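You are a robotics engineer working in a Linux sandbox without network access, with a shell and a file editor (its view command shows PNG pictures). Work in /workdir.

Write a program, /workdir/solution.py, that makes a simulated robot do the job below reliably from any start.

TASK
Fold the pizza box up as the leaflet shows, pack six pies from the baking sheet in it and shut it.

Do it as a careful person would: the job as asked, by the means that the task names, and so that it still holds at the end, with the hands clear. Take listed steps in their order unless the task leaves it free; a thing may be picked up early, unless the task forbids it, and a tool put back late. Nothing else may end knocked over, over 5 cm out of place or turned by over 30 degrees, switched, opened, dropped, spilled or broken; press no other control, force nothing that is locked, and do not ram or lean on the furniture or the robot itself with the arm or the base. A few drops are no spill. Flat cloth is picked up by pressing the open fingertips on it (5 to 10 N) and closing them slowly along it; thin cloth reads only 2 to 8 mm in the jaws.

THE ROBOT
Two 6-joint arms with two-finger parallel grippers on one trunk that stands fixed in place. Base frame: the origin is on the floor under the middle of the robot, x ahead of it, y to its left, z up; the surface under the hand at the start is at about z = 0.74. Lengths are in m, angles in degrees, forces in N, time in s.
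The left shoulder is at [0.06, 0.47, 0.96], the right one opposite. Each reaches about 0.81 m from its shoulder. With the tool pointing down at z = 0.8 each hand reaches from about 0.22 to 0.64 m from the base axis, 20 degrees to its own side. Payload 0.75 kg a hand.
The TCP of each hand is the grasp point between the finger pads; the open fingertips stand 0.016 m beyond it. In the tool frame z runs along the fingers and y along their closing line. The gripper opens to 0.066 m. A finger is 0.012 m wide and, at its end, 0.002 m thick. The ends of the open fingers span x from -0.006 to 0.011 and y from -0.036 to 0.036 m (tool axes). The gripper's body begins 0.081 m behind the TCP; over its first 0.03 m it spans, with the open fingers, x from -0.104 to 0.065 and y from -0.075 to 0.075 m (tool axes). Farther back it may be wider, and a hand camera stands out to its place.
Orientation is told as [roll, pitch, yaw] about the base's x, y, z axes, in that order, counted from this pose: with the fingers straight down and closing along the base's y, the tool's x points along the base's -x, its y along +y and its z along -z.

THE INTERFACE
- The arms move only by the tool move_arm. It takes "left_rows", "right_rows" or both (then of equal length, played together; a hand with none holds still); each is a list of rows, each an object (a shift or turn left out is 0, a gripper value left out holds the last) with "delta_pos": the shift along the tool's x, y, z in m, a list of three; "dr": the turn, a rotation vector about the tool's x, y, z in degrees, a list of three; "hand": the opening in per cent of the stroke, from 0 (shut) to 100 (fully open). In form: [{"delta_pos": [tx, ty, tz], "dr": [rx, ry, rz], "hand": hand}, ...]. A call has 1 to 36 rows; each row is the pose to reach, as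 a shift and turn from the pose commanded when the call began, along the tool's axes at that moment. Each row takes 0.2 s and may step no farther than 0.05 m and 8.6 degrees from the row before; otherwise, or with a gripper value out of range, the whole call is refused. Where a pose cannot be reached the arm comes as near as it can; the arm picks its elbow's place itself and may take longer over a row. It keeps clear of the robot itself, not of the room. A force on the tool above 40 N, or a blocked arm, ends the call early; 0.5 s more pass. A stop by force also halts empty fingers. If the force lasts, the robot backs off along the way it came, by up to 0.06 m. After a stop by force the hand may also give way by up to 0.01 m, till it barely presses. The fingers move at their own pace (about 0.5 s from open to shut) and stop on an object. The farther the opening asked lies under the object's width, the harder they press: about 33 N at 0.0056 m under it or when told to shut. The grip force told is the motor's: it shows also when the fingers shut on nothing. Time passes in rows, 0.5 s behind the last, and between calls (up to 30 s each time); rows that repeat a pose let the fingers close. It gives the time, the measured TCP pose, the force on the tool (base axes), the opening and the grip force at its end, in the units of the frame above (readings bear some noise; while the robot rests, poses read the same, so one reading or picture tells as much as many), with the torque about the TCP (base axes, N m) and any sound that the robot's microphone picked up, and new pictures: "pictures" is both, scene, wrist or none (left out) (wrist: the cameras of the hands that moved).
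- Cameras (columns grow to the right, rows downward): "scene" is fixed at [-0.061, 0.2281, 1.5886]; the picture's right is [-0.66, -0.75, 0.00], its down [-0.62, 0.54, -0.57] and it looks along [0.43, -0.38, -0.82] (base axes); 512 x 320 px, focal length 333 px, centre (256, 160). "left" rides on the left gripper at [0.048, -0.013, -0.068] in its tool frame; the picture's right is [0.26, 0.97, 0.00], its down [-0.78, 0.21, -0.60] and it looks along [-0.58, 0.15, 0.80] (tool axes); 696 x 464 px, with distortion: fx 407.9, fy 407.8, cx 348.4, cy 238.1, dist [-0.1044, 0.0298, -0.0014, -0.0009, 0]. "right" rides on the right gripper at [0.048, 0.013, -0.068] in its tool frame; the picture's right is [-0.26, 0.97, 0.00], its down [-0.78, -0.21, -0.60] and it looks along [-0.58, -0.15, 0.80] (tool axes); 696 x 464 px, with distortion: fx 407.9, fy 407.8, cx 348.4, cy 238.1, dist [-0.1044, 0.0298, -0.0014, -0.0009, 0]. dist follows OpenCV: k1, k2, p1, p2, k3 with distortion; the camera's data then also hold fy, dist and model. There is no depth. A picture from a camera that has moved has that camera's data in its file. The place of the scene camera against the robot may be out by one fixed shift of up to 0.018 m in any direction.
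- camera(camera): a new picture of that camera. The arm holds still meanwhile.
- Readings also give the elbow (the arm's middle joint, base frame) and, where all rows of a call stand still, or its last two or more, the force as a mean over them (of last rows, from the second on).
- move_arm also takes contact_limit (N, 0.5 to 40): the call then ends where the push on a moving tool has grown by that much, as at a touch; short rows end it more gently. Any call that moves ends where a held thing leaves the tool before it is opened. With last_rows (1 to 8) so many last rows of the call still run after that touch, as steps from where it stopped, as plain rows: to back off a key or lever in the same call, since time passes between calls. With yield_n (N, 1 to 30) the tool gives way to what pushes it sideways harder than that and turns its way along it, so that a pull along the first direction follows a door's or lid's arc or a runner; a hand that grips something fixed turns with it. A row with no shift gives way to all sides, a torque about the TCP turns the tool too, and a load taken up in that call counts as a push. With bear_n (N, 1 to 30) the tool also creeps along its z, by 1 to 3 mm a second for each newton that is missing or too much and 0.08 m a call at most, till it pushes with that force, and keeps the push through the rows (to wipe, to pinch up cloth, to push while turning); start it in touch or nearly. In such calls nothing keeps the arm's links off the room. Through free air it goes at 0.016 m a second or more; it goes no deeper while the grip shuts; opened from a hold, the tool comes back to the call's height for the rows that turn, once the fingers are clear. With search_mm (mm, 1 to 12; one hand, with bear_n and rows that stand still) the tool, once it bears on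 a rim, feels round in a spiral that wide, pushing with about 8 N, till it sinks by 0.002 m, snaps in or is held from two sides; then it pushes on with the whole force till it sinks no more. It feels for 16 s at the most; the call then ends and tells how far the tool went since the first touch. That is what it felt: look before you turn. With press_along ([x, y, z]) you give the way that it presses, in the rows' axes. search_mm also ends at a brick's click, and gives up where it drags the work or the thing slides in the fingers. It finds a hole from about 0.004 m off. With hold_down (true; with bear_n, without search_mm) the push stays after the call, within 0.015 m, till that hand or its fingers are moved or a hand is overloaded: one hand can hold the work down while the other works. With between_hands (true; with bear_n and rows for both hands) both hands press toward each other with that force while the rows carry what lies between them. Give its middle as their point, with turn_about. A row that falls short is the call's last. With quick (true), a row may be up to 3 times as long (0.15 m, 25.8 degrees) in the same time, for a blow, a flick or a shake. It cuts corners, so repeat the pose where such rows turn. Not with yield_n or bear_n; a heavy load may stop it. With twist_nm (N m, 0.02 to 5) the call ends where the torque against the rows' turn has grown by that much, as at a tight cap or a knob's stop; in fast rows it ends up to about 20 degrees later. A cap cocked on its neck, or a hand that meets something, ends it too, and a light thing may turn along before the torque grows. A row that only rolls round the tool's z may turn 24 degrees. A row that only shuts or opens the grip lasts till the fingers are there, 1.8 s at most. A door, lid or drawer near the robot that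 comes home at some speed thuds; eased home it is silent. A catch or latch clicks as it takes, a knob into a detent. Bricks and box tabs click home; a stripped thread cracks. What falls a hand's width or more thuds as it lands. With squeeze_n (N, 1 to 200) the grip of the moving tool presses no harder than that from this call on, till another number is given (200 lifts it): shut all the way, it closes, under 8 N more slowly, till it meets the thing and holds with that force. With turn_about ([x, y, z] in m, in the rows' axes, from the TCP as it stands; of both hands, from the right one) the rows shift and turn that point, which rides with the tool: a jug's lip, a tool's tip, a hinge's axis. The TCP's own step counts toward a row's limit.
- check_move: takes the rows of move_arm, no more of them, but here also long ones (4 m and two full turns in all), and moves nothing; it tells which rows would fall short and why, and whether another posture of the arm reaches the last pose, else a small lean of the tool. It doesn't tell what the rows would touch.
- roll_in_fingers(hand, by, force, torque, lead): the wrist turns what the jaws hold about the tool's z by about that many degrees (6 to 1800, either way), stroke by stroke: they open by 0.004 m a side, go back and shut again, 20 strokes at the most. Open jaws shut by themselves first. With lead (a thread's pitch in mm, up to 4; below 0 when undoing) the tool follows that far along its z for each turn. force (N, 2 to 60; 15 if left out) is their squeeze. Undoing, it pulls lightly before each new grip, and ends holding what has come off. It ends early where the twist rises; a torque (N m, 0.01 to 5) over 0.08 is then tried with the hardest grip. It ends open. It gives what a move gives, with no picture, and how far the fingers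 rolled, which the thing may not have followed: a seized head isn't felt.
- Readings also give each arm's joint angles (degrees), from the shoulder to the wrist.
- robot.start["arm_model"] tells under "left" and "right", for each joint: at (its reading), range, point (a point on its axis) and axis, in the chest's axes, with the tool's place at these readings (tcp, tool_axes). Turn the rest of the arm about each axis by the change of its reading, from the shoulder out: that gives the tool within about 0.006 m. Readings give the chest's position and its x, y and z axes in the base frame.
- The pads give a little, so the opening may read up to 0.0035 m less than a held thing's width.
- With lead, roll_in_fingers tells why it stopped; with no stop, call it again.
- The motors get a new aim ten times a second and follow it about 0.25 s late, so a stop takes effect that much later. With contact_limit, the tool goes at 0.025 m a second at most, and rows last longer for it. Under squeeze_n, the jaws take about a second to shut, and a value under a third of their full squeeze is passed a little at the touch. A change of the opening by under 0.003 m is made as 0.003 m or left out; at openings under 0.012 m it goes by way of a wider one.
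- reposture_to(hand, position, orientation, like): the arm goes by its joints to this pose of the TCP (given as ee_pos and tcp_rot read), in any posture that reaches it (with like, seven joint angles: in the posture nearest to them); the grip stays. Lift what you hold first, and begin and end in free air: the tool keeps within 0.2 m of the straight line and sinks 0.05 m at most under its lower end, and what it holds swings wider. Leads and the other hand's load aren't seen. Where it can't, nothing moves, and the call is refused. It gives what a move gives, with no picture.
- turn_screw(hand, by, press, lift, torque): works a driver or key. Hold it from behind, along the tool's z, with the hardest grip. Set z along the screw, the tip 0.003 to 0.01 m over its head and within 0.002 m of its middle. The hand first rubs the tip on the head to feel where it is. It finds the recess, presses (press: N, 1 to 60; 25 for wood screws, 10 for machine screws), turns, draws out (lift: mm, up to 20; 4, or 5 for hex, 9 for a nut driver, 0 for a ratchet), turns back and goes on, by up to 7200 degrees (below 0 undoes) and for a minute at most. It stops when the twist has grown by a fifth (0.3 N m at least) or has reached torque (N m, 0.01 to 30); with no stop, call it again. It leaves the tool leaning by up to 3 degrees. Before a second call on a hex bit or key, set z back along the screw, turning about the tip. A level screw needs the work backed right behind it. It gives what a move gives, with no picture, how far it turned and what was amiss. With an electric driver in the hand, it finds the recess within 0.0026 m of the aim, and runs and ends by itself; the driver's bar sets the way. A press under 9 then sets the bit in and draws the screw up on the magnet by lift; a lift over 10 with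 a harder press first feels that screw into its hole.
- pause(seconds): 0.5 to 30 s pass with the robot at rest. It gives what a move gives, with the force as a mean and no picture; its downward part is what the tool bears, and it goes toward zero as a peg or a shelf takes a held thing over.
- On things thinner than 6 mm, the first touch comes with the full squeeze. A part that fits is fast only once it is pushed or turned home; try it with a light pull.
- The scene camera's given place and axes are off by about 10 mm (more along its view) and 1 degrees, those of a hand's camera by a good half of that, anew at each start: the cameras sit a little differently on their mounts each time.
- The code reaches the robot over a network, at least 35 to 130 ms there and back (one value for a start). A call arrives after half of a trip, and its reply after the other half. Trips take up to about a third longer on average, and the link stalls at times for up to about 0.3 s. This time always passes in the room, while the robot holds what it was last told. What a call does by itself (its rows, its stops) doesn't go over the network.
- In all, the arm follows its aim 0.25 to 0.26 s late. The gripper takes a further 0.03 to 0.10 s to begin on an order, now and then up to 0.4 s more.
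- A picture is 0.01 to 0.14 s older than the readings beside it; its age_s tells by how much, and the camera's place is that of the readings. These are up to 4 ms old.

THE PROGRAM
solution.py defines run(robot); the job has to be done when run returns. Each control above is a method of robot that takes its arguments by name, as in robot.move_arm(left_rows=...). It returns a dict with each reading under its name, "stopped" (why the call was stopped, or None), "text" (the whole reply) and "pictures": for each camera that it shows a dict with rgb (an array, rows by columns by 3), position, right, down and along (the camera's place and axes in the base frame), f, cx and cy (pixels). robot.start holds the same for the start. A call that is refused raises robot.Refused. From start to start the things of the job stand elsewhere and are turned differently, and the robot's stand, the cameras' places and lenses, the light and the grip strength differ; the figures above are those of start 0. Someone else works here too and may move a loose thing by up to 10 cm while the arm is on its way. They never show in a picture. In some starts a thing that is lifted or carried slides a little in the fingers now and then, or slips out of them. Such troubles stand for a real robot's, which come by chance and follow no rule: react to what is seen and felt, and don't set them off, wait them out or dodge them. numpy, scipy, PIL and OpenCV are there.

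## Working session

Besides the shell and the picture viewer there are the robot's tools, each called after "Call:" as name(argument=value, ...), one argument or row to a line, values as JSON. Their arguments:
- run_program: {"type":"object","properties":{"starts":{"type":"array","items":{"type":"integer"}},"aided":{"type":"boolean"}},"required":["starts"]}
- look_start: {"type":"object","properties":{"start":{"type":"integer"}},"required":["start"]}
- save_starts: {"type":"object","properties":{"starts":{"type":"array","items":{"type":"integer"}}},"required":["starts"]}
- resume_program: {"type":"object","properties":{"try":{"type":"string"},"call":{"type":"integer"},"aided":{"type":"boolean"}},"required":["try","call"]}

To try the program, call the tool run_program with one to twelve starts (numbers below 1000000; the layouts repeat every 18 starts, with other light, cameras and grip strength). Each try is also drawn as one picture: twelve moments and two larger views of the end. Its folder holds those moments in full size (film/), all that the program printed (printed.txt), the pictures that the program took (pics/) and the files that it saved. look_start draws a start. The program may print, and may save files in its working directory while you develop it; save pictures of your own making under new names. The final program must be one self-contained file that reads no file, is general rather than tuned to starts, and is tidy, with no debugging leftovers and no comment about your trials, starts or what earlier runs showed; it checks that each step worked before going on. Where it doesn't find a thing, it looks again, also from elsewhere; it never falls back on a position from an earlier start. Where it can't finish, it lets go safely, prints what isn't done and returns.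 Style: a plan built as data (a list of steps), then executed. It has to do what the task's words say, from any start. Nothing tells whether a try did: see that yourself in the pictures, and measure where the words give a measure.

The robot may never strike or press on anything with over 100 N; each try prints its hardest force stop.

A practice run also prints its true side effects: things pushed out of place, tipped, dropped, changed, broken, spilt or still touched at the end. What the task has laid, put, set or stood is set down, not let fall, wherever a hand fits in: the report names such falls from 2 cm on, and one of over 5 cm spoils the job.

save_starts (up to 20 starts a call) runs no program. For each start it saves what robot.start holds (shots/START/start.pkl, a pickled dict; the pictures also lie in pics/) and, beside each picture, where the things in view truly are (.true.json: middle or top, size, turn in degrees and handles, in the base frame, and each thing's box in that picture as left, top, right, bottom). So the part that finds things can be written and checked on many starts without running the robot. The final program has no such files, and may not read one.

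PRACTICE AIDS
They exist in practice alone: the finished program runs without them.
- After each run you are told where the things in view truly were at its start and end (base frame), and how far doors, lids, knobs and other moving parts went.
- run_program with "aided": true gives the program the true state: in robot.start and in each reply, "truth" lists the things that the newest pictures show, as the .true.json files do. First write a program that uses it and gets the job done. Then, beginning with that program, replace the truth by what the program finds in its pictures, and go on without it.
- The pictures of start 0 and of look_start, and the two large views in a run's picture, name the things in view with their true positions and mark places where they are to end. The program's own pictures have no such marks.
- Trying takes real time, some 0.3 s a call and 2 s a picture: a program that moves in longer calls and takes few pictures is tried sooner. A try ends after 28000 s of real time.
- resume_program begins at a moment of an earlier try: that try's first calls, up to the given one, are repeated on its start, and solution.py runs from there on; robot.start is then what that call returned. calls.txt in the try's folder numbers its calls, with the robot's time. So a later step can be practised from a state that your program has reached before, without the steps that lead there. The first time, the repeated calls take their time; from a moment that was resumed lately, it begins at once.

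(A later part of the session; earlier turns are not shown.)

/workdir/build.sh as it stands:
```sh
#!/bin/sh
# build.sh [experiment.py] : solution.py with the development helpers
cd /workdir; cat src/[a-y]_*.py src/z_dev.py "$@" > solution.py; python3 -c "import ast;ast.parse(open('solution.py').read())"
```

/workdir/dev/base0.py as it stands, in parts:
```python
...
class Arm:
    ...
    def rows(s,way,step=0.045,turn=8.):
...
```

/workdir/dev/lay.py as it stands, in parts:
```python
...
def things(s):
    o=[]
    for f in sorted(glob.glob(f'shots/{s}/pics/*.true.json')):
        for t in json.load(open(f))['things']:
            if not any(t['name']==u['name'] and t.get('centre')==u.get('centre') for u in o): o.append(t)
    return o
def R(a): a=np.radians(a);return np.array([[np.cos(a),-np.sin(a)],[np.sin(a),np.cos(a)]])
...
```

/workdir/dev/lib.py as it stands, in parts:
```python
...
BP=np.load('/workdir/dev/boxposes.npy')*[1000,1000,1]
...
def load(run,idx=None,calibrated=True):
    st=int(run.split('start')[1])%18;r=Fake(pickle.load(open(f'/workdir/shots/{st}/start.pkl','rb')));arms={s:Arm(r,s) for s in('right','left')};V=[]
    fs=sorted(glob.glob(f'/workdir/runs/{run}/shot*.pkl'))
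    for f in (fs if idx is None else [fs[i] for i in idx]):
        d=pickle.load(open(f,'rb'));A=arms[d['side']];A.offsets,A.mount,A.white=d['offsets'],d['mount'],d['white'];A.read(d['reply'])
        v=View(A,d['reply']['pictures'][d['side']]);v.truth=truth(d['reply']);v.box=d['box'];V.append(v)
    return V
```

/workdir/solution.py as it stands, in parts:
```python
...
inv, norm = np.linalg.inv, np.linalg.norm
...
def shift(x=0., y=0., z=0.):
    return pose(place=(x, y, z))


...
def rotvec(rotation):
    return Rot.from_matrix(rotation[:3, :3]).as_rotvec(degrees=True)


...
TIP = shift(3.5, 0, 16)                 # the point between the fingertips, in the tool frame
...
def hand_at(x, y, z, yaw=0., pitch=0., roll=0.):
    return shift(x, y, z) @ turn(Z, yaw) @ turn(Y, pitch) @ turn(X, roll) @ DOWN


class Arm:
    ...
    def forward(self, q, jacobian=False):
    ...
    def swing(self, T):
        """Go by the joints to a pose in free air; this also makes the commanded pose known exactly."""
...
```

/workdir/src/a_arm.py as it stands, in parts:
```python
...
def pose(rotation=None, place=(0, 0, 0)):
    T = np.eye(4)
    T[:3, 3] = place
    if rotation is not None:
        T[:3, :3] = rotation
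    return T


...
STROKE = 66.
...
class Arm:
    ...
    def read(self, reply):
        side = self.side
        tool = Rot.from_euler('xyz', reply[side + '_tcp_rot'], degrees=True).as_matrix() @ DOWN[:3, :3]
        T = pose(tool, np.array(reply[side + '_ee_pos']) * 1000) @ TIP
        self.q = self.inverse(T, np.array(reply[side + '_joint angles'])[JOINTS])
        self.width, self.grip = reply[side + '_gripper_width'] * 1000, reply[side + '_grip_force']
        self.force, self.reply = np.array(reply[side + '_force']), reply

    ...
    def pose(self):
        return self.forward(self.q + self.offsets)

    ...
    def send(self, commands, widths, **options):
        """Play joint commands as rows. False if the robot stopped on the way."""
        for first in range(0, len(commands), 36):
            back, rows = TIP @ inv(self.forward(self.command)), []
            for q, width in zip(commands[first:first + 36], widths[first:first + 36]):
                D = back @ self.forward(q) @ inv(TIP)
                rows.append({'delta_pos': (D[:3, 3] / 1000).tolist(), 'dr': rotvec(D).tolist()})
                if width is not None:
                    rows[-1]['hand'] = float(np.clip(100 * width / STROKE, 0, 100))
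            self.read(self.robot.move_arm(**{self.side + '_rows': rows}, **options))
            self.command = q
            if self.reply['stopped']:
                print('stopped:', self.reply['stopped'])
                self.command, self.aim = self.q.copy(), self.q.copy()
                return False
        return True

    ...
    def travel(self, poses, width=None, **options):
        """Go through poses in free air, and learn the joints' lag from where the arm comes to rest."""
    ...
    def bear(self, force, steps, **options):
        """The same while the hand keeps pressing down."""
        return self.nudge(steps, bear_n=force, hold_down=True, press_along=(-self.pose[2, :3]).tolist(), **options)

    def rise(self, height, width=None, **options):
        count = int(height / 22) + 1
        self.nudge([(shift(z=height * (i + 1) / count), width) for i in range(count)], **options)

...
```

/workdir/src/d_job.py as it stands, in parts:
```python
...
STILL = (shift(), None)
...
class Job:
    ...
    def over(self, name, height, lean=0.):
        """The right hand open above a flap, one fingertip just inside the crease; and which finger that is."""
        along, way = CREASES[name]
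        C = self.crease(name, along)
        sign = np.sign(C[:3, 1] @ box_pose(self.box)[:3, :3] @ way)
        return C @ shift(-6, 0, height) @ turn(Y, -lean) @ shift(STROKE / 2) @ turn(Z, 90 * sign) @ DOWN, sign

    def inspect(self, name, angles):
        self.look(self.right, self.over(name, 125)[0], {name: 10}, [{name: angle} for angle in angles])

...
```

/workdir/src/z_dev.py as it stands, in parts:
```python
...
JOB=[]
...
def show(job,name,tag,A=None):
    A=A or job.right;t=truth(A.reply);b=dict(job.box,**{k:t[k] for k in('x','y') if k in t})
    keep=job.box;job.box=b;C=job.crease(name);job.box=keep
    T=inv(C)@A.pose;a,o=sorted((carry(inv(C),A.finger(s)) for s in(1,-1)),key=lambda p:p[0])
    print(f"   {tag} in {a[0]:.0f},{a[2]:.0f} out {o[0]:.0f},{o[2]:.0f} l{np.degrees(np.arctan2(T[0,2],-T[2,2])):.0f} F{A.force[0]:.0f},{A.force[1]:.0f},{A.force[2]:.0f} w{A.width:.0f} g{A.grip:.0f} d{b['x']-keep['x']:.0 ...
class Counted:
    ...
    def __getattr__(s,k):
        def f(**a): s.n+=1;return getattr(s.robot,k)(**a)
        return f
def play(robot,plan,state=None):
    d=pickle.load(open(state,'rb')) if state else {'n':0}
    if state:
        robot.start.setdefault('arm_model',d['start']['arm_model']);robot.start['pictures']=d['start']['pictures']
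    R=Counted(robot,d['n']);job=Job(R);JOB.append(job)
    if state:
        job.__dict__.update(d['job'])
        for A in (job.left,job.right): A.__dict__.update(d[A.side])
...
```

Call:
run_program(
  starts=[0],
  aided=true,
)

```text
start 0: the program crashed; ended at 260 s after 170 calls; force stops 22, the hardest at 82 N; side effects: none; picture: runs/019_start0/film.png
truly, at the start (base frame, m): pizza box middle [0.368, -0.277, 0.741], turned 178.0 degrees; pie middle [0.316, 0.184, 0.755], turned -74.0 degrees; pizza box inside top [0.368, -0.279, 0.743], turned 178.0 degrees; pie middle [0.413, 0.118, 0.755], turned 138.0 degrees; pie middle [0.479, 0.215, 0.755], turned -148.0 degrees; pie middle [0.331, 0.102, 0.755], turned 175.0 degrees; pie middle [0.494, 0.134, 0.755], turned 101.0 degrees; pie middle [0.397, 0.2, 0.755], turned -111.0 degrees; baking sheet middle [0.405, 0.159, 0.744], turned 101.0 degrees; pizza box front wall middle [0.373, -0.145, 0.741], turned to -0.0 degrees (shut 90.0, open 0.0); pizza box wall top middle [0.374, -0.116, 0.741], turned to -0.0 degrees (shut 90.0, open 0.0); pizza box right front ear middle [0.246, -0.14, 0.741], turned to -0.0 degrees (shut 90.0, open 0.0); pizza box inner wall middle [0.375, -0.088, 0.741], turned to 0.0 degrees (shut 90.0, open 0.0); pizza box right side middle [0.241, -0.273, 0.741], turned to 0.0 degrees (shut 90.0, open 0.0); pizza box left front ear middle [0.5, -0.149, 0.741], turned to -0.0 degrees (shut 90.0, open 0.0); pizza box left side middle [0.495, -0.281, 0.741], turned to 0.0 degrees (shut 90.0, open 0.0)
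truly, at the end (base frame, m): pizza box middle [0.466, -0.3, 0.742], turned 172.0 degrees; pie middle [0.316, 0.184, 0.755], turned -74.0 degrees; pizza box inside top [0.466, -0.302, 0.743], turned 172.0 degrees; pie middle [0.413, 0.118, 0.755], turned 138.0 degrees; pie middle [0.479, 0.215, 0.755], turned -148.0 degrees; pie middle [0.331, 0.102, 0.755], turned 175.0 degrees; pie middle [0.494, 0.134, 0.755], turned 101.0 degrees; pie middle [0.397, 0.2, 0.755], turned -111.0 degrees; pizza box right side middle [0.34, -0.282, 0.741], turned to -0.0 degrees (shut 90.0, open 0.0); pizza box right back ear middle [0.321, -0.413, 0.742], turned to 1.2 degrees (shut 90.0, open 0.0); pizza box right front ear middle [0.359, -0.151, 0.742], turned to 0.7 degrees (shut 90.0, open 0.0); pizza box back wall middle [0.447, -0.431, 0.742], turned to 0.0 degrees (shut 90.0, open 0.0); pizza box front wall middle [0.485, -0.169, 0.742], turned to 0.0 degrees (shut 90.0, open 0.0); pizza box wall top middle [0.489, -0.141, 0.742], turned to 0.0 degrees (shut 90.0, open 0.0); pizza box inner wall middle [0.493, -0.113, 0.742], turned to 0.0 degrees (shut 90.0, open 0.0); pizza box left side middle [0.573, -0.316, 0.766], turned to 75.2 degrees (shut 90.0, open 0.0)
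truly, parts that move: pizza box front wall turns from 90 (shut) to 0 (open) degrees: -0 at the start, -0 to 0.1 on the way, 0 at the end; pizza box wall top turns from 90 (shut) to 0 (open) degrees: -0 at the start, -0 to -0 on the way, 0 at the end; pizza box right front ear turns from 90 (shut) to 0 (open) degrees: -0 at the start, -0 to 0.8 on the way, 0.7 at the end; pizza box inner wall turns from 90 (shut) to 0 (open) degrees: 0 at the start, 0 to 0 on the way, 0 at the end; pizza box right side turns from 90 (shut) to 0 (open) degrees: 0 at the start, -0.1 to 0 on the way, -0 at the end; pizza box left front ear turns from 90 (shut) to 0 (open) degrees: -0 at the start, -0 to -0 on the way, 0 at the end; pizza box left side turns from 90 (shut) to 0 (open) degrees: 0 at the start, 0 to 128.1 on the way, 75.2 at the end; pizza box back wall turns from 90 (shut) to 0 (open) degrees: -0 at the start, -0 to -0 on the way, 0 at the end
orce on the tool passed its limit at 70 N (the readings are from after the stop); the commanded pose is now the measured one
stopped: stopped in row 2 (right hand): the force on the tool passed its limit at 52 N (the readings are from after the stop); the commanded pose is now the measured one
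   bear in -10,6 out 56,1 l-4 F-2,-2,3 w66 g0 d-1,-5,-0 t0 a0.0 stopped in row 3 (right hand): the force
   close in 27,5 out 51,3 l-4 F-4,-2,2 w24 g0 d20,-8,-2 t0 a-0.0 
   roll in 29,4 out 50,4 l-0 F0,1,6 w21 g0 d21,-9,-2 t0 a-0.0 stopped in row 3 (right hand): the force
   open in 23,4 out 56,4 l-1 F0,-3,19 w32 g0 d21,-9,-2 t0 a-0.0 
 look26 sh0.68 ov0.99 at 436,-291,-5 err[ 1.1  5.1 -1.4  0. ] near side=2/-0.0
stopped: stopped in row 7 (right hand): the force on the tool passed its limit at 79 N (the readings are from after the stop); the commanded pose is now the measured one
stopped: stopped in row 2 (right hand): the force on the tool passed its limit at 52 N (the readings are from after the stop); the commanded pose is now the measured one
   bear in -14,5 out 52,1 l-4 F-3,-2,0 w66 g0 d-0,-5,-0 t0 a-0.1 stopped in row 4 (right hand): the force
   close in 27,5 out 51,3 l-4 F-3,-4,2 w24 g0 d26,-9,-3 t0 a-0.0 
   roll in 29,3 out 50,4 l1 F1,1,6 w21 g0 d27,-9,-3 t0 a-0.0 stopped in row 3 (right hand): the force
   open in 28,4 out 61,3 l-0 F1,0,10 w33 g0 d30,-9,-3 t0 a-0.0 
 look27 sh0.67 ov1.00 at 467,-296,-8 err[ 1.1  4.4 -1.4 -0. ] near side=3/-0.0
Traceback (most recent call last):
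  File "solution.py", line 868, in run
    play(robot,[('survey',),('raise_flap','far side',70),('move_box',382,-290),('raise_flap','near side',70),('raise_flap','top',18),('fold_ear','far front ear'),('fold_ear','near back ear')])
    ~~~~^^^^^^^^^^^^^^^^^^^^^^^^^^^^^^^^^^^^^^^^^^^^^^^^^^^^^^^^^^^^^^^^^^^^^^^^^^^^^^^^^^^^^^^^^^^^^^^^^^^^^^^^^^^^^^^^^^^^^^^^^^^^^^^^^^^^^^^^^^^^^^^^^^^^^^^^^^^^^^^^^^^^^^^^^^^^^^^^^^^^^^^^
  File "solution.py", line 863, in play
    (getattr(job,step) if isinstance(step,str) else lambda *a:step(job,*a))(*args)
    ~~~~~~~~~~~~~~~~~~~~~~~~~~~~~~~~~~~~~~~~~~~~~~~~~~~~~~~~~~~~~~~~~~~~~~~^^^^^^^
  File "solution.py", line 762, in raise_flap
    raise Trouble(f'the {name} does not stay up')
<run_path>.Trouble: the near side does not stay up
```

```bash
cd /workdir; grep -v '^calib' runs/019_start0/printed.txt | sed 's/the force on the tool passed its limit//; s/(the readings.*//; s/(right hand)//' | head -52
```

```text
== survey @ 0
== raise_flap far side 70 @ 29
 look13 sh0.65 ov0.98 at 370,-273,-2 err[1.7 4.1 0.1 0.2] far side=-2/0.0
   bear in -1,3 out 63,0 l-3 F-12,-5,27 w64 g0 d-2,-4,-0 t0 a0.0 
   close in 3,3 out 51,2 l-2 F-1,-1,18 w48 g19 d2,-3,-0 t0 a0.5 
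   roll in 2,4 out 17,17 l40 F-11,-4,30 w20 g0 d8,-5,1 t0 a8.5 
   open in 1,4 out 25,23 l39 F4,4,6 w31 g0 d6,-7,1 t0 a8.5 
 look14 sh0.72 ov0.98 at 372,-278,-1 err[ 0.9  4.6 -1.2  0.1] far side=9/8.5
   bear in -3,3 out 61,0 l-3 F-15,-5,28 w64 g0 d-1,-5,-0 t0 a8.5 
   close in 2,3 out 51,2 l-2 F-1,-1,20 w48 g19 d2,-5,-0 t0 a9.2 
   roll in 1,4 out 37,36 l42 F-8,-4,35 w48 g19 d2,-5,-0 t0 a52.8 
   open in 3,7 out 43,44 l43 F2,2,0 w54 g0 d3,-4,-0 t0 a25.2 stopped in row 2 : the force
 look15 sh0.73 ov0.99 at 376,-278,-1 err[ 1.4  4.2 -1.3  0.3] far side=27/25.2
   bear in -0,3 out 64,1 l-3 F-12,-5,28 w64 g0 d-1,-4,-0 t0 a25.2 
   shut in 2,12 out 5,12 l-1 F8,3,13 w3 g10 d3,-4,-0 t0 a82.2 
   lean in -2,5 out -0,7 l43 F-4,1,18 w3 g9 d3,-4,-0 t0 a127.4 
   held in -3,5 out -1,7 l44 F-2,1,16 w3 g10 d4,-4,-0 t0 a128.1 
   open in -9,4 out 7,1 l-8 F-1,-0,10 w17 g0 d-4,-8,-0 t0 a75.9 
 look16 sh0.71 ov0.99 at 359,-281,2 err[ 1.6  3.5 -0.6  0.6] far side=77/75.9
== move_box 382 -290 @ 60
 look17 sh0.75 ov0.99 at 380,-287,1 err[ 2.4  3.9 -0.   0.8] far side=77/75.5
== raise_flap near side 70 @ 67
 look18 sh0.65 ov1.00 at 379,-286,1 err[ 0.9  4.8 -0.3  0.6] near side=-2/0.0
   bear in -7,16 out 59,12 l-4 F0,0,2 w66 g0 d-1,-5,-1 t0 a0.0 
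   close in 10,12 out 34,10 l-4 F-3,-2,1 w24 g0 d-1,-5,-1 t0 a0.0 
   roll in 8,4 out 29,5 l4 F1,1,6 w22 g0 d-1,-4,-1 t0 a-0.0 stopped in row 5 : the force
   open in 6,4 out 39,6 l4 F2,-1,13 w34 g0 d2,-5,-1 t0 a-0.0 
 look19 sh0.66 ov1.00 at 382,-287,0 err[ 0.9  4.  -1.1  0.2] near side=-3/0.0
   bear in -8,14 out 58,10 l-3 F0,0,2 w66 g0 d-1,-4,-0 t0 a0.0 
   close in 10,10 out 34,9 l-3 F-2,-2,1 w24 g0 d-1,-4,-0 t0 a0.0 
   roll in 8,3 out 30,5 l4 F0,1,6 w22 g0 d-1,-4,-0 t0 a-0.0 stopped in row 4 : the force
   open in 6,3 out 40,5 l4 F0,-1,17 w34 g0 d2,-4,-0 t0 a-0.0 
 look20 sh0.65 ov0.99 at 385,-287,-0 err[ 1.7  4.2 -0.3 -0.1] near side=-3/-0.0
   bear in -5,16 out 61,12 l-3 F-0,-0,2 w66 g0 d-2,-4,0 t0 a-0.0 
   close in 13,12 out 35,10 l-3 F-2,-2,1 w22 g0 d-2,-4,0 t0 a-0.0 
   roll in 10,4 out 32,5 l4 F-1,1,7 w21 g0 d-1,-4,0 t0 a-0.0 stopped in row 5 : the force
   open in 6,4 out 39,5 l3 F0,-2,17 w33 g0 d0,-4,0 t0 a-0.0 
 look21 sh0.63 ov0.99 at 386,-287,-0 err[ 1.   4.3 -1.1 -0.1] near side=-3/0.0
   bear in -8,8 out 58,4 l-4 F2,3,-5 w66 g0 d-1,-4,0 t0 a0.0 
   close in 8,8 out 33,6 l-4 F-0,-1,1 w24 g0 d-1,-4,0 t0 a0.0 
   roll in 7,4 out 28,4 l2 F-1,2,6 w21 g0 d-1,-4,0 t0 a-0.0 stopped in row 4 : the force
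   open in 3,3 out 36,4 l1 F0,-2,18 w32 g0 d-0,-4,0 t0 a-0.0 
 look22 sh0.66 ov1.00 at 387,-287,-0 err[ 0.9  4.5 -1.3 -0.1] near side=-3/0.0
   bear in -3,14 out 63,11 l-3 F0,0,3 w66 g0 d-1,-4,0 t0 a0.0 
   close in 15,10 out 37,9 l-3 F-3,-2,1 w22 g0 d-1,-4,0 t0 a0.0 
   roll in 12,4 out 34,5 l4 F-0,2,6 w21 g0 d-1,-4,0 t0 a-0.0 stopped in row 4 : the force
   open in 9,4 out 42,6 l4 F1,-2,17 w33 g0 d0,-4,0 t0 a-0.0 
 look23 sh0.63 ov1.00 at 389,-286,-0 err[ 1.6  4.7 -1.2 -0.2] near side=-3/-0.0
stopped: stopped in row 6 :  at 82 N 
stopped: stopped in row 2 :  at 54 N 
   bear in -11,5 out 55,1 l-4 F-1,-1,4 w66 g0 d-2,-5,0 t0 a-0.0 stopped in row 3 : the force
   close in 29,5 out 50,3 l-4 F-2,-2,2 w22 g0 d21,-6,-3 t0 a-0.0 
```

```bash
cd /workdir; sed -n '69,79p' runs/019_start0/calls.txt | cut -c1-330; python3 - <<'E'
import pickle
print(pickle.load(open('runs/019_start0/shot018.pkl','rb'))['reply']['text'][:900])
for n in (29,60,67):
    d=pickle.load(open(f'runs/019_start0/state{n}.pkl','rb'))['right'];print(d['bias'].round(2),d['band'].round(2))
E
```

```text
69 137.0 s move_arm
70 138.8 s move_arm
71 139.8 s move_arm
72 140.6 s move_arm
73 141.3 s move_arm
74 142.1 s move_arm
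75 142.9 s move_arm
76 143.7 s move_arm
77 145.5 s move_arm
78 147.2 s move_arm
79 148.4 s move_arm
t: 137.0
left_ee_pos: [0.302, 0.3302, 0.9909]
left_tcp_rot: [0.3, 0.9, 0.2]
left_force: [0.5, -0.1, -0.1]
left_mean force: [-0.02, 0.24, -0.01]
left_moment: [0.02, 0.04, 0.02]
left_gripper_width: 0.0659
left_grip_force: 0.0
left_joint angles: [29.9, -12.7, 0.0, 117.1, 0.2, 76.5, 30.0]
left_elbow: [0.0531, 0.4739, 1.266]
right_ee_pos: [0.2516, -0.2905, 0.876]
right_tcp_rot: [0.6, 2.5, 93.9]
right_force: [4.2, 3.2, -0.2]
right_mean force: [4.11, 3.42, -1.21]
right_moment: [-0.11, 0.16, -0.02]
right_gripper_width: 0.0659
right_grip_force: 0.2
right_joint angles: [44.2, -4.5, 0.0, 133.3, -1.9, 53.2, -48.5]
right_elbow: [0.0861, -0.445, 1.2641]
right joints allow a turn about the tool's z of: [220.0, -120.0]
chest position: [-0.0, 0.0, 0.9601]
chest axes: [[1.0, 0.0, 0.0], [0.0, 1.0, 0.0], [0.0, 0.0, 1.0]]
stops so far: 1, the hardest at 48 N
[0. 0. 0. 0. 0. 0.] [0.16 0.7  0.4  0.12 0.25 0.14]
[ 0.13 -0.68 -0.27  0.07 -0.22 -0.06] [0.15 0.38 0.25 0.12 0.26 0.14]
[-0.16 -0.71 -0.23  0.   -0.25 -0.1 ] [0.2  0.37 0.23 0.13 0.13 0.14]
```

```bash
cd /workdir; python3 - <<'E'
s=open('src/z_dev.py').read()
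s=s.replace("""        def f(**a): s.n+=1;return getattr(s.robot,k)(**a)
""","""        def f(**a):
            s.n+=1;r=getattr(s.robot,k)(**a)
            known=('t:','left_','right_','chest','stops so far','left joints allow','right joints allow')
            notes=[l for l in r['text'].split('\\n') if l and not l.startswith(known)]
            with open('log.pkl','ab') as o: pickle.dump(dict(n=s.n,call=k,args=a,notes=notes,reply={k:v for k,v in r.items() if k not in('pictures',)},cmd={A.side:A.command for A in (JOB[0].left,JOB[0].right)} if JOB else None),o)
            if notes and VERBOSE: print('   #',s.n,' | '.join(notes)[:VERBOSE])
            return r
""").replace("JOB=[]","JOB=[];VERBOSE=0")
open('src/z_dev.py','w').write(s)
s=open('src/a_arm.py').read()
s=s.replace("                print('stopped:', self.reply['stopped'])\n","")
open('src/a_arm.py','w').write(s)
E
cat > exp/e2.py <<'E'
VERBOSE=260
def probe(job):
    A=job.right;name='near side'
    job.inspect(name,[0])
    for h in (62,40,22,14,9,9):
        A.travel([job.over(name,h,-3)[0]],STROKE);show(job,name,f'h{h}');print('      ',A.q,A.q-A.aim,A.bias,A.pose[:3,3])
    A.bear(10,[STILL]*8);show(job,name,'bear')
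    A.rise(60)
def run(robot):
    play(robot,[(probe,)],'/workdir/runs/019_start0/state67.pkl')
E
./build.sh exp/e2.py
```

```text
(no output)
```

Call:
resume_program(
  try="runs/019_start0",
  call=67,
  aided=true,
)

```text
start 0: the program ran to its end; ended at 144 s after 10 calls; force stops 1, the hardest at 48 N; side effects: none; picture: runs/020_start0/film.png
truly, at the start (base frame, m): pizza box middle [0.368, -0.277, 0.741], turned 178.0 degrees; pie middle [0.316, 0.184, 0.755], turned -74.0 degrees; pizza box inside top [0.368, -0.279, 0.743], turned 178.0 degrees; pie middle [0.413, 0.118, 0.755], turned 138.0 degrees; pie middle [0.479, 0.215, 0.755], turned -148.0 degrees; pie middle [0.331, 0.102, 0.755], turned 175.0 degrees; pie middle [0.494, 0.134, 0.755], turned 101.0 degrees; pie middle [0.397, 0.2, 0.755], turned -111.0 degrees; baking sheet middle [0.405, 0.159, 0.744], turned 101.0 degrees; pizza box front wall middle [0.373, -0.145, 0.741], turned to -0.0 degrees (shut 90.0, open 0.0); pizza box wall top middle [0.374, -0.116, 0.741], turned to -0.0 degrees (shut 90.0, open 0.0); pizza box right front ear middle [0.246, -0.14, 0.741], turned to -0.0 degrees (shut 90.0, open 0.0); pizza box inner wall middle [0.375, -0.088, 0.741], turned to 0.0 degrees (shut 90.0, open 0.0); pizza box right side middle [0.241, -0.273, 0.741], turned to 0.0 degrees (shut 90.0, open 0.0); pizza box left front ear middle [0.5, -0.149, 0.741], turned to -0.0 degrees (shut 90.0, open 0.0); pizza box left side middle [0.495, -0.281, 0.741], turned to 0.0 degrees (shut 90.0, open 0.0)
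truly, at the end (base frame, m): pizza box middle [0.378, -0.291, 0.741], turned -180.0 degrees; pie middle [0.316, 0.184, 0.755], turned -74.0 degrees; pizza box inside top [0.378, -0.292, 0.743], turned -180.0 degrees; pie middle [0.413, 0.118, 0.755], turned 138.0 degrees; pie middle [0.479, 0.215, 0.755], turned -148.0 degrees; pie middle [0.331, 0.102, 0.755], turned 175.0 degrees; pie middle [0.494, 0.134, 0.755], turned 101.0 degrees; pie middle [0.397, 0.2, 0.755], turned -111.0 degrees; pizza box right side middle [0.251, -0.291, 0.742], turned to 0.0 degrees (shut 90.0, open 0.0); pizza box right front ear middle [0.25, -0.159, 0.742], turned to -0.0 degrees (shut 90.0, open 0.0); pizza box front wall middle [0.377, -0.158, 0.742], turned to 0.0 degrees (shut 90.0, open 0.0); pizza box back wall middle [0.379, -0.423, 0.742], turned to 0.0 degrees (shut 90.0, open 0.0); pizza box wall top middle [0.377, -0.129, 0.742], turned to 0.0 degrees (shut 90.0, open 0.0); pizza box inner wall middle [0.377, -0.101, 0.742], turned to 0.0 degrees (shut 90.0, open 0.0); pizza box left side middle [0.486, -0.29, 0.766], turned to 75.5 degrees (shut 90.0, open 0.0); pizza box right lid wing middle [0.262, -0.554, 0.742], turned to 0.0 degrees (shut 90.0, open 0.0)
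truly, parts that move: pizza box front wall turns from 90 (shut) to 0 (open) degrees: -0 at the start, -0 to 0.1 on the way, 0 at the end; pizza box wall top turns from 90 (shut) to 0 (open) degrees: -0 at the start, -0 to -0 on the way, 0 at the end; pizza box right front ear turns from 90 (shut) to 0 (open) degrees: -0 at the start, -0 to -0 on the way, -0 at the end; pizza box inner wall turns from 90 (shut) to 0 (open) degrees: 0 at the start, 0 to 0 on the way, 0 at the end; pizza box right side turns from 90 (shut) to 0 (open) degrees: 0 at the start, 0 to 0 on the way, 0 at the end; pizza box left front ear turns from 90 (shut) to 0 (open) degrees: -0 at the start, -0 to -0 on the way, 0 at the end; pizza box left side turns from 90 (shut) to 0 (open) degrees: 0 at the start, 0 to 128.1 on the way, 75.5 at the end; pizza box back wall turns from 90 (shut) to 0 (open) degrees: -0 at the start, -0 to -0 on the way, 0 at the end
== probe @ 67
 look0 sh0.63 ov1.00 at 379,-287,1 err[ 0.9  4.5 -0.3  0.6] near side=-2/0.0
   h62 in -8,64 out 58,60 l-3 F0,0,3 w66 g0 d-1,-4,-1 t0 a0.0 
       [ 46.3   3.7 139.1  -5.1  35.8 -43.6] [-0.  -0.1 -0.4  0.3  0.5 -0.4] [-0.1 -0.7 -0.1 -0.1 -0.4  0.1] [ 251.  -286.6  801. ]
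   h40 in -6,42 out 59,39 l-3 F0,1,2 w66 g0 d-1,-4,-1 t0 a0.0 
       [ 46.5   7.7 140.2  -5.9  30.7 -42.3] [ 0.2 -0.4 -0.1  0.2  0.5  0.2] [-0.3 -0.4  0.  -0.2 -0.7 -0. ] [ 249.9 -286.5  779.7]
   h22 in -8,23 out 58,20 l-3 F0,1,3 w66 g0 d-1,-4,-1 t0 a0.0 
       [ 46.3  11.7 140.6  -6.8  26.1 -41.7] [ 0.  -0.2 -0.  -0.1  0.   0.1] [-0.3 -0.3  0.  -0.2 -0.7 -0.1] [ 251.  -287.1  760.5]
   h14 in -8,16 out 58,12 l-3 F1,1,3 w66 g0 d-1,-4,-1 t0 a0.0 
       [ 46.2  13.4 140.8  -7.3  24.3 -41.4] [-0.1 -0.3  0.1 -0.2  0.   0. ] [-0.2 -0.2 -0.  -0.1 -0.7 -0.1] [ 251.2 -287.8  752.9]
   # 74 right hand out of reach, approached as far as the arm can: row 1 (row 1: the arm would meet the robot's body; short by 0.005 m and 0.0 degrees)
   h9 in -8,15 out 58,12 l-3 F-0,1,3 w66 g0 d-1,-4,-1 t0 a0.0 
       [ 46.2  13.4 140.8  -7.3  24.3 -41.4] [-0.1 -1.4  0.   0.1  1.1 -0.3] [-0.2  0.5 -0.  -0.1 -1.3  0. ] [ 251.2 -287.8  752.8]
   # 75 right hand out of reach, approached as far as the arm can: row 1 (row 1: the arm would meet the robot's body; short by 0.003 m and 0.0 degrees)
   h9 in -8,15 out 58,12 l-3 F0,2,3 w66 g0 d-1,-4,-1 t0 a0.0 
       [ 46.2  13.4 140.8  -7.3  24.2 -41.3] [-0.1 -1.4  0.1  0.   1.1 -0.3] [-0.2  1.1 -0.  -0.1 -1.7  0.2] [ 251.1 -287.9  752.7]
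   # 76 right hand out of reach, approached as far as the arm can: row 1 (row 1: the arm would meet the robot's body; short by 0.0 m and 0.0 degrees)
   bear in -8,15 out 58,11 l-3 F-1,-1,3 w66 g0 d-1,-4,-1 t0 a0.0 
== end @ 77
```

```bash
cd /workdir
python3 - <<'E'
import sys;sys.path.insert(0,'dev')
from lay import *
for s in (3,14):
    print([t for t in things(s) if 'leaflet' in t['name']])
import cv2
ims=[]
for s in (4,9,10,14,16,13):
    st=pickle.load(open(f'shots/{s}/start.pkl','rb'));p=st['pictures']['scene']
    Xg,Yg=np.meshgrid(np.arange(.66,.06,-.002),np.arange(.2,-.7,-.002),indexing='ij');P=np.dstack([Xg,Yg,Xg*0+.74])-p['position']
    c=P@np.c_[p['right'],p['down'],p['along']];uv=(c[...,:2]/c[...,2:]*p['f']+[p['cx'],p['cy']]).astype(np.float32)
    im=cv2.remap(p['rgb'],uv[...,0],uv[...,1],cv2.INTER_LINEAR)
    for x in (.53,.55,.16): cv2.line(im,(0,int((.66-x)/.002)),(450,int((.66-x)/.002)),(255,0,0),1)
    x,y,a=BP[s];O=np.array([(152,161),(152,-161),(140,-340),(-140,-340),(-152,-161),(-152,161),(-95,212),(95,212)])/1000@R(a).T+[x,y]
    cv2.polylines(im,[np.round(np.c_[(.2-O[:,1])/.002,(.66-O[:,0])/.002]).astype(np.int32)],True,(0,0,255));ims.append(im)
cv2.imwrite('pics/a.png',np.vstack([np.hstack(ims[:3]),np.hstack(ims[3:])])[...,::-1])
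E
cat > exp/e2.py <<'E'
import re
def probe(job):
    A=job.right;A.offsets=A.offsets*0
    def ok(T,w):
        up=shift(0,0,150)@T;base=A.forward(A.command)@inv(TIP);rows=[]
        for U in (up,T):
            D=inv(base)@U@inv(TIP);rows.append({'delta_pos':(D[:3,3]/1000).tolist(),'dr':rotvec(D).tolist(),'hand':w})
        r=job.robot.check_move(right_rows=rows);return 'short' not in r['text'],r['text']
    A.swing(hand_at(330,-290,900,45))
    print(ok(hand_at(240,-290,730,90),100)[1][:400],ok(hand_at(340,-290,730,90),100)[1][:200])
    for y,z,yaw,roll,w in ((-290,730,90,0,100),(-290,742,90,0,100),(-290,730,90,0,0),(-290,730,-90,0,100),(-500,730,-90,0,100),(-290,730,0,0,100),(-290,760,90,0,60),(-290,760,45,0,60),(-290,760,-45,0,60),(-150,730,70,0,100)):
        lo,hi=200,328
        for _ in range(6):
            m=(lo+hi)/2
            if ok(hand_at(m,y,z,yaw,0,roll),w)[0]: hi=m
            else: lo=m
        print(y,z,yaw,w,hi)
def run(robot):
    play(robot,[(probe,)],'/workdir/runs/019_start0/state67.pkl')
E
./build.sh exp/e2.py
```

```text
[{'name': 'box leaflet', 'centre': [0.63, -0.429, 0.873], 'size': [0.42, 0.193, 0.265], 'yaw': -87.0, 'tilt': 0, 'foot_top_z': [0.74, 1.005]}]
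[{'name': 'box leaflet', 'centre': [0.651, -0.27, 0.873], 'size': [0.42, 0.193, 0.265], 'yaw': -72.0, 'tilt': 0, 'foot_top_z': [0.74, 1.005], 'box': [-16, 121, -8, 137]}]
```

Call:
resume_program(
  try="runs/019_start0",
  call=67,
)

```text
start 0: the program ran to its end; ended at 139 s after 63 calls; force stops 0; side effects: none; picture: runs/021_start0/film.png
truly, at the start (base frame, m): pizza box middle [0.368, -0.277, 0.741], turned 178.0 degrees; pie middle [0.316, 0.184, 0.755], turned -74.0 degrees; pizza box inside top [0.368, -0.279, 0.743], turned 178.0 degrees; pie middle [0.413, 0.118, 0.755], turned 138.0 degrees; pie middle [0.479, 0.215, 0.755], turned -148.0 degrees; pie middle [0.331, 0.102, 0.755], turned 175.0 degrees; pie middle [0.494, 0.134, 0.755], turned 101.0 degrees; pie middle [0.397, 0.2, 0.755], turned -111.0 degrees; baking sheet middle [0.405, 0.159, 0.744], turned 101.0 degrees; pizza box front wall middle [0.373, -0.145, 0.741], turned to -0.0 degrees (shut 90.0, open 0.0); pizza box wall top middle [0.374, -0.116, 0.741], turned to -0.0 degrees (shut 90.0, open 0.0); pizza box right front ear middle [0.246, -0.14, 0.741], turned to -0.0 degrees (shut 90.0, open 0.0); pizza box inner wall middle [0.375, -0.088, 0.741], turned to 0.0 degrees (shut 90.0, open 0.0); pizza box right side middle [0.241, -0.273, 0.741], turned to 0.0 degrees (shut 90.0, open 0.0); pizza box left front ear middle [0.5, -0.149, 0.741], turned to -0.0 degrees (shut 90.0, open 0.0); pizza box left side middle [0.495, -0.281, 0.741], turned to 0.0 degrees (shut 90.0, open 0.0)
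truly, at the end (base frame, m): pizza box middle [0.378, -0.291, 0.741], turned -180.0 degrees; pie middle [0.316, 0.184, 0.755], turned -74.0 degrees; pizza box inside top [0.378, -0.292, 0.743], turned -180.0 degrees; pie middle [0.413, 0.118, 0.755], turned 138.0 degrees; pie middle [0.479, 0.215, 0.755], turned -148.0 degrees; pie middle [0.331, 0.102, 0.755], turned 175.0 degrees; pie middle [0.494, 0.134, 0.755], turned 101.0 degrees; pie middle [0.397, 0.2, 0.755], turned -111.0 degrees; pizza box right side middle [0.251, -0.291, 0.742], turned to 0.0 degrees (shut 90.0, open 0.0); pizza box left side middle [0.486, -0.29, 0.766], turned to 75.5 degrees (shut 90.0, open 0.0); pizza box front wall middle [0.377, -0.158, 0.742], turned to 0.0 degrees (shut 90.0, open 0.0); pizza box back wall middle [0.379, -0.423, 0.742], turned to 0.0 degrees (shut 90.0, open 0.0); pizza box right front ear middle [0.25, -0.159, 0.742], turned to -0.0 degrees (shut 90.0, open 0.0); pizza box right back ear middle [0.252, -0.423, 0.742], turned to 0.0 degrees (shut 90.0, open 0.0); pizza box wall top middle [0.377, -0.129, 0.742], turned to 0.0 degrees (shut 90.0, open 0.0); pizza box left front ear middle [0.485, -0.157, 0.766], turned to 0.0 degrees (shut 90.0, open 0.0)
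truly, parts that move: pizza box front wall turns from 90 (shut) to 0 (open) degrees: -0 at the start, -0 to -0 on the way, 0 at the end; pizza box wall top turns from 90 (shut) to 0 (open) degrees: -0 at the start, -0 to -0 on the way, 0 at the end; pizza box right front ear turns from 90 (shut) to 0 (open) degrees: -0 at the start, -0 to -0 on the way, -0 at the end; pizza box inner wall turns from 90 (shut) to 0 (open) degrees: 0 at the start, 0 to 0 on the way, 0 at the end; pizza box right side turns from 90 (shut) to 0 (open) degrees: 0 at the start, 0 to 0 on the way, 0 at the end; pizza box left front ear turns from 90 (shut) to 0 (open) degrees: -0 at the start, -0 to -0 on the way, 0 at the end; pizza box left side turns from 90 (shut) to 0 (open) degrees: 0 at the start, 0 to 75.5 on the way, 75.5 at the end; pizza box left back ear turns from 90 (shut) to 0 (open) degrees: 0 at the start, 0 to 0 on the way, 0 at the end
== probe @ 67
right hand would fall short: row 2 (row 2: the arm would meet the robot's body; short by 0.019 m and 0.0 degrees; no clear posture reaches the last pose from here; it does with the tool turned by [-11.0, 11.0, 0.0] degrees about the base axes) every row is in reach
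-290 730 90 100 254.0
-290 742 90 100 254.0
-290 730 90 0 254.0
-290 730 -90 100 252.0
-500 730 -90 100 252.0
-290 730 0 100 240.0
-290 760 90 60 238.0
-290 760 45 60 238.0
-290 760 -45 60 240.0
-150 730 70 100 252.0
== end @ 130
```

```bash
cd /workdir && ls -la . src dev exp && wc -l src/*.py && cat build.sh
```

```text
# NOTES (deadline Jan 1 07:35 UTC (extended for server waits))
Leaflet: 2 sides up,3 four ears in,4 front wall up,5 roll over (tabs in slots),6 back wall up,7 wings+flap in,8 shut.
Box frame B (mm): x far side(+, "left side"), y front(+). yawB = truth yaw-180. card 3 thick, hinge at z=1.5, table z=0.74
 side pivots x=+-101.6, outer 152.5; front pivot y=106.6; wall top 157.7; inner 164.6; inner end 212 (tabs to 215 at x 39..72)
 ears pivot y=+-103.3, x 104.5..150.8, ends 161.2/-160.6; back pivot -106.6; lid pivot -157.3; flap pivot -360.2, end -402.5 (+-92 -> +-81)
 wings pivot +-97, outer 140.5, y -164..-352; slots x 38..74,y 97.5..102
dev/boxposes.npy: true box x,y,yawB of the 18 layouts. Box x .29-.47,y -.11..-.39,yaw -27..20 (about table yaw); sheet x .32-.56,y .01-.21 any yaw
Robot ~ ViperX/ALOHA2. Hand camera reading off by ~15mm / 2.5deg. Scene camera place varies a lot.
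Arm FK at q=0 (right): waist z at (.06,-.47), shoulder z=.96 axis y, elbow +(.0595,0,.3) axis y, roll z, wrist pitch at +.3 (y), roll z, TCP +.2; tool axes = identity. left: mirrored (axes 0,3,5 negated)
Hand cam mount truly off by up to 13 mm (calibrate from fingertips in picture); joint offsets up to 5 deg; offsets-only model leaves ~1.2mm/0.2deg.
dev/flat.py: outline of blank + edge fit (works). runs/003_start{0,7,2}/log.pkl: calibration pictures (last 4: opening 75,50,25,0)
.:
total 92
drwxr-xr-x  9 agent agent  4096 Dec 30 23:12 .
drwxr-xr-x 22 root  root   4096 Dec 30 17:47 ..
-rwxr-xr-x  1 agent agent   207 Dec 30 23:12 build.sh
drwxr-xr-x  2 agent agent  4096 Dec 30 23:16 dev
drwxr-xr-x  2 agent agent  4096 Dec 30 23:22 exp
drwxr-xr-x  2 agent agent  4096 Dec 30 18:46 pics
drwxr-xr-x 26 agent agent  4096 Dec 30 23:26 runs
drwxr-xr-x 20 agent agent  4096 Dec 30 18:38 shots
-rw-r--r--  1 agent agent 45017 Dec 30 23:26 solution.py
drwxr-xr-x  2 agent agent  4096 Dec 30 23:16 src
drwxr-xr-x  3 agent agent  4096 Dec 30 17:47 start0

dev:
total 9696
drwxr-xr-x 2 agent agent    4096 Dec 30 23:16 .
drwxr-xr-x 9 agent agent    4096 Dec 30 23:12 ..
-rw-r--r-- 1 agent agent 9738316 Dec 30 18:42 L0.pkl
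-rw-r--r-- 1 agent agent    1451 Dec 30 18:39 base0.py
-rw-r--r-- 1 agent agent    3571 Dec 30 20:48 base1.py
-rw-r--r-- 1 agent agent    4965 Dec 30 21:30 base2.py
-rw-r--r-- 1 agent agent     560 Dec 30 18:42 boxposes.npy
-rw-r--r-- 1 agent agent   27558 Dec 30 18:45 cal0.pkl
-rw-r--r-- 1 agent agent   27558 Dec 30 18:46 cal2.pkl
-rw-r--r-- 1 agent agent   27558 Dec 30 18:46 cal7.pkl
-rw-r--r-- 1 agent agent    3043 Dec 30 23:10 design.py
-rw-r--r-- 1 agent agent    1806 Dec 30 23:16 fake.py
-rw-r--r-- 1 agent agent     986 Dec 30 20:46 fing.py
-rw-r--r-- 1 agent agent    3119 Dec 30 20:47 fing2.py
-rw-r--r-- 1 agent agent    6026 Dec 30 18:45 flat.py
-rw-r--r-- 1 agent agent    1484 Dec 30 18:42 geo.py
-rw-r--r-- 1 agent agent     733 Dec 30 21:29 hy.py
-rw-r--r-- 1 agent agent     632 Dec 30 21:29 hy2.py
-rw-r--r-- 1 agent agent    2784 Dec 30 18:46 kin.py
-rw-r--r-- 1 agent agent     949 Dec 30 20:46 lag.py
-rw-r--r-- 1 agent agent    1315 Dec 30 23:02 lay.py
-rw-r--r-- 1 agent agent    1618 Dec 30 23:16 lib.py
-rw-r--r-- 1 agent agent    3072 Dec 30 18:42 outl.py
-rw-r--r-- 1 agent agent     666 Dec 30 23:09 t1.py
-rw-r--r-- 1 agent agent     288 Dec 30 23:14 t2.py
-rw-r--r-- 1 agent agent     732 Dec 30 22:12 top.py
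-rw-r--r-- 1 agent agent     961 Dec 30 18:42 vis0.py

exp:
total 20
drwxr-xr-x 2 agent agent 4096 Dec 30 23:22 .
drwxr-xr-x 9 agent agent 4096 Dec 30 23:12 ..
-rw-r--r-- 1 agent agent  511 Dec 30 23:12 cal.py
-rw-r--r-- 1 agent agent  209 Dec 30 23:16 e1.py
-rw-r--r-- 1 agent agent 1007 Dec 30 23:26 e2.py

src:
total 60
drwxr-xr-x 2 agent agent  4096 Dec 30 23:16 .
drwxr-xr-x 9 agent agent  4096 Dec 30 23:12 ..
-rw-r--r-- 1 agent agent 11175 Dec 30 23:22 a_arm.py
-rw-r--r-- 1 agent agent 14014 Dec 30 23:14 b_box.py
-rw-r--r-- 1 agent agent  5924 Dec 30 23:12 c_cal.py
-rw-r--r-- 1 agent agent  9260 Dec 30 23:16 d_job.py
-rw-r--r-- 1 agent agent  3637 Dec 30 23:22 z_dev.py
  256 src/a_arm.py
  259 src/b_box.py
  103 src/c_cal.py
  199 src/d_job.py
   54 src/z_dev.py
  871 total
#!/bin/sh
# build.sh [experiment.py] : solution.py with the development helpers
cd /workdir; cat src/[a-y]_*.py src/z_dev.py "$@" > solution.py; python3 -c "import ast;ast.parse(open('solution.py').read())"
```

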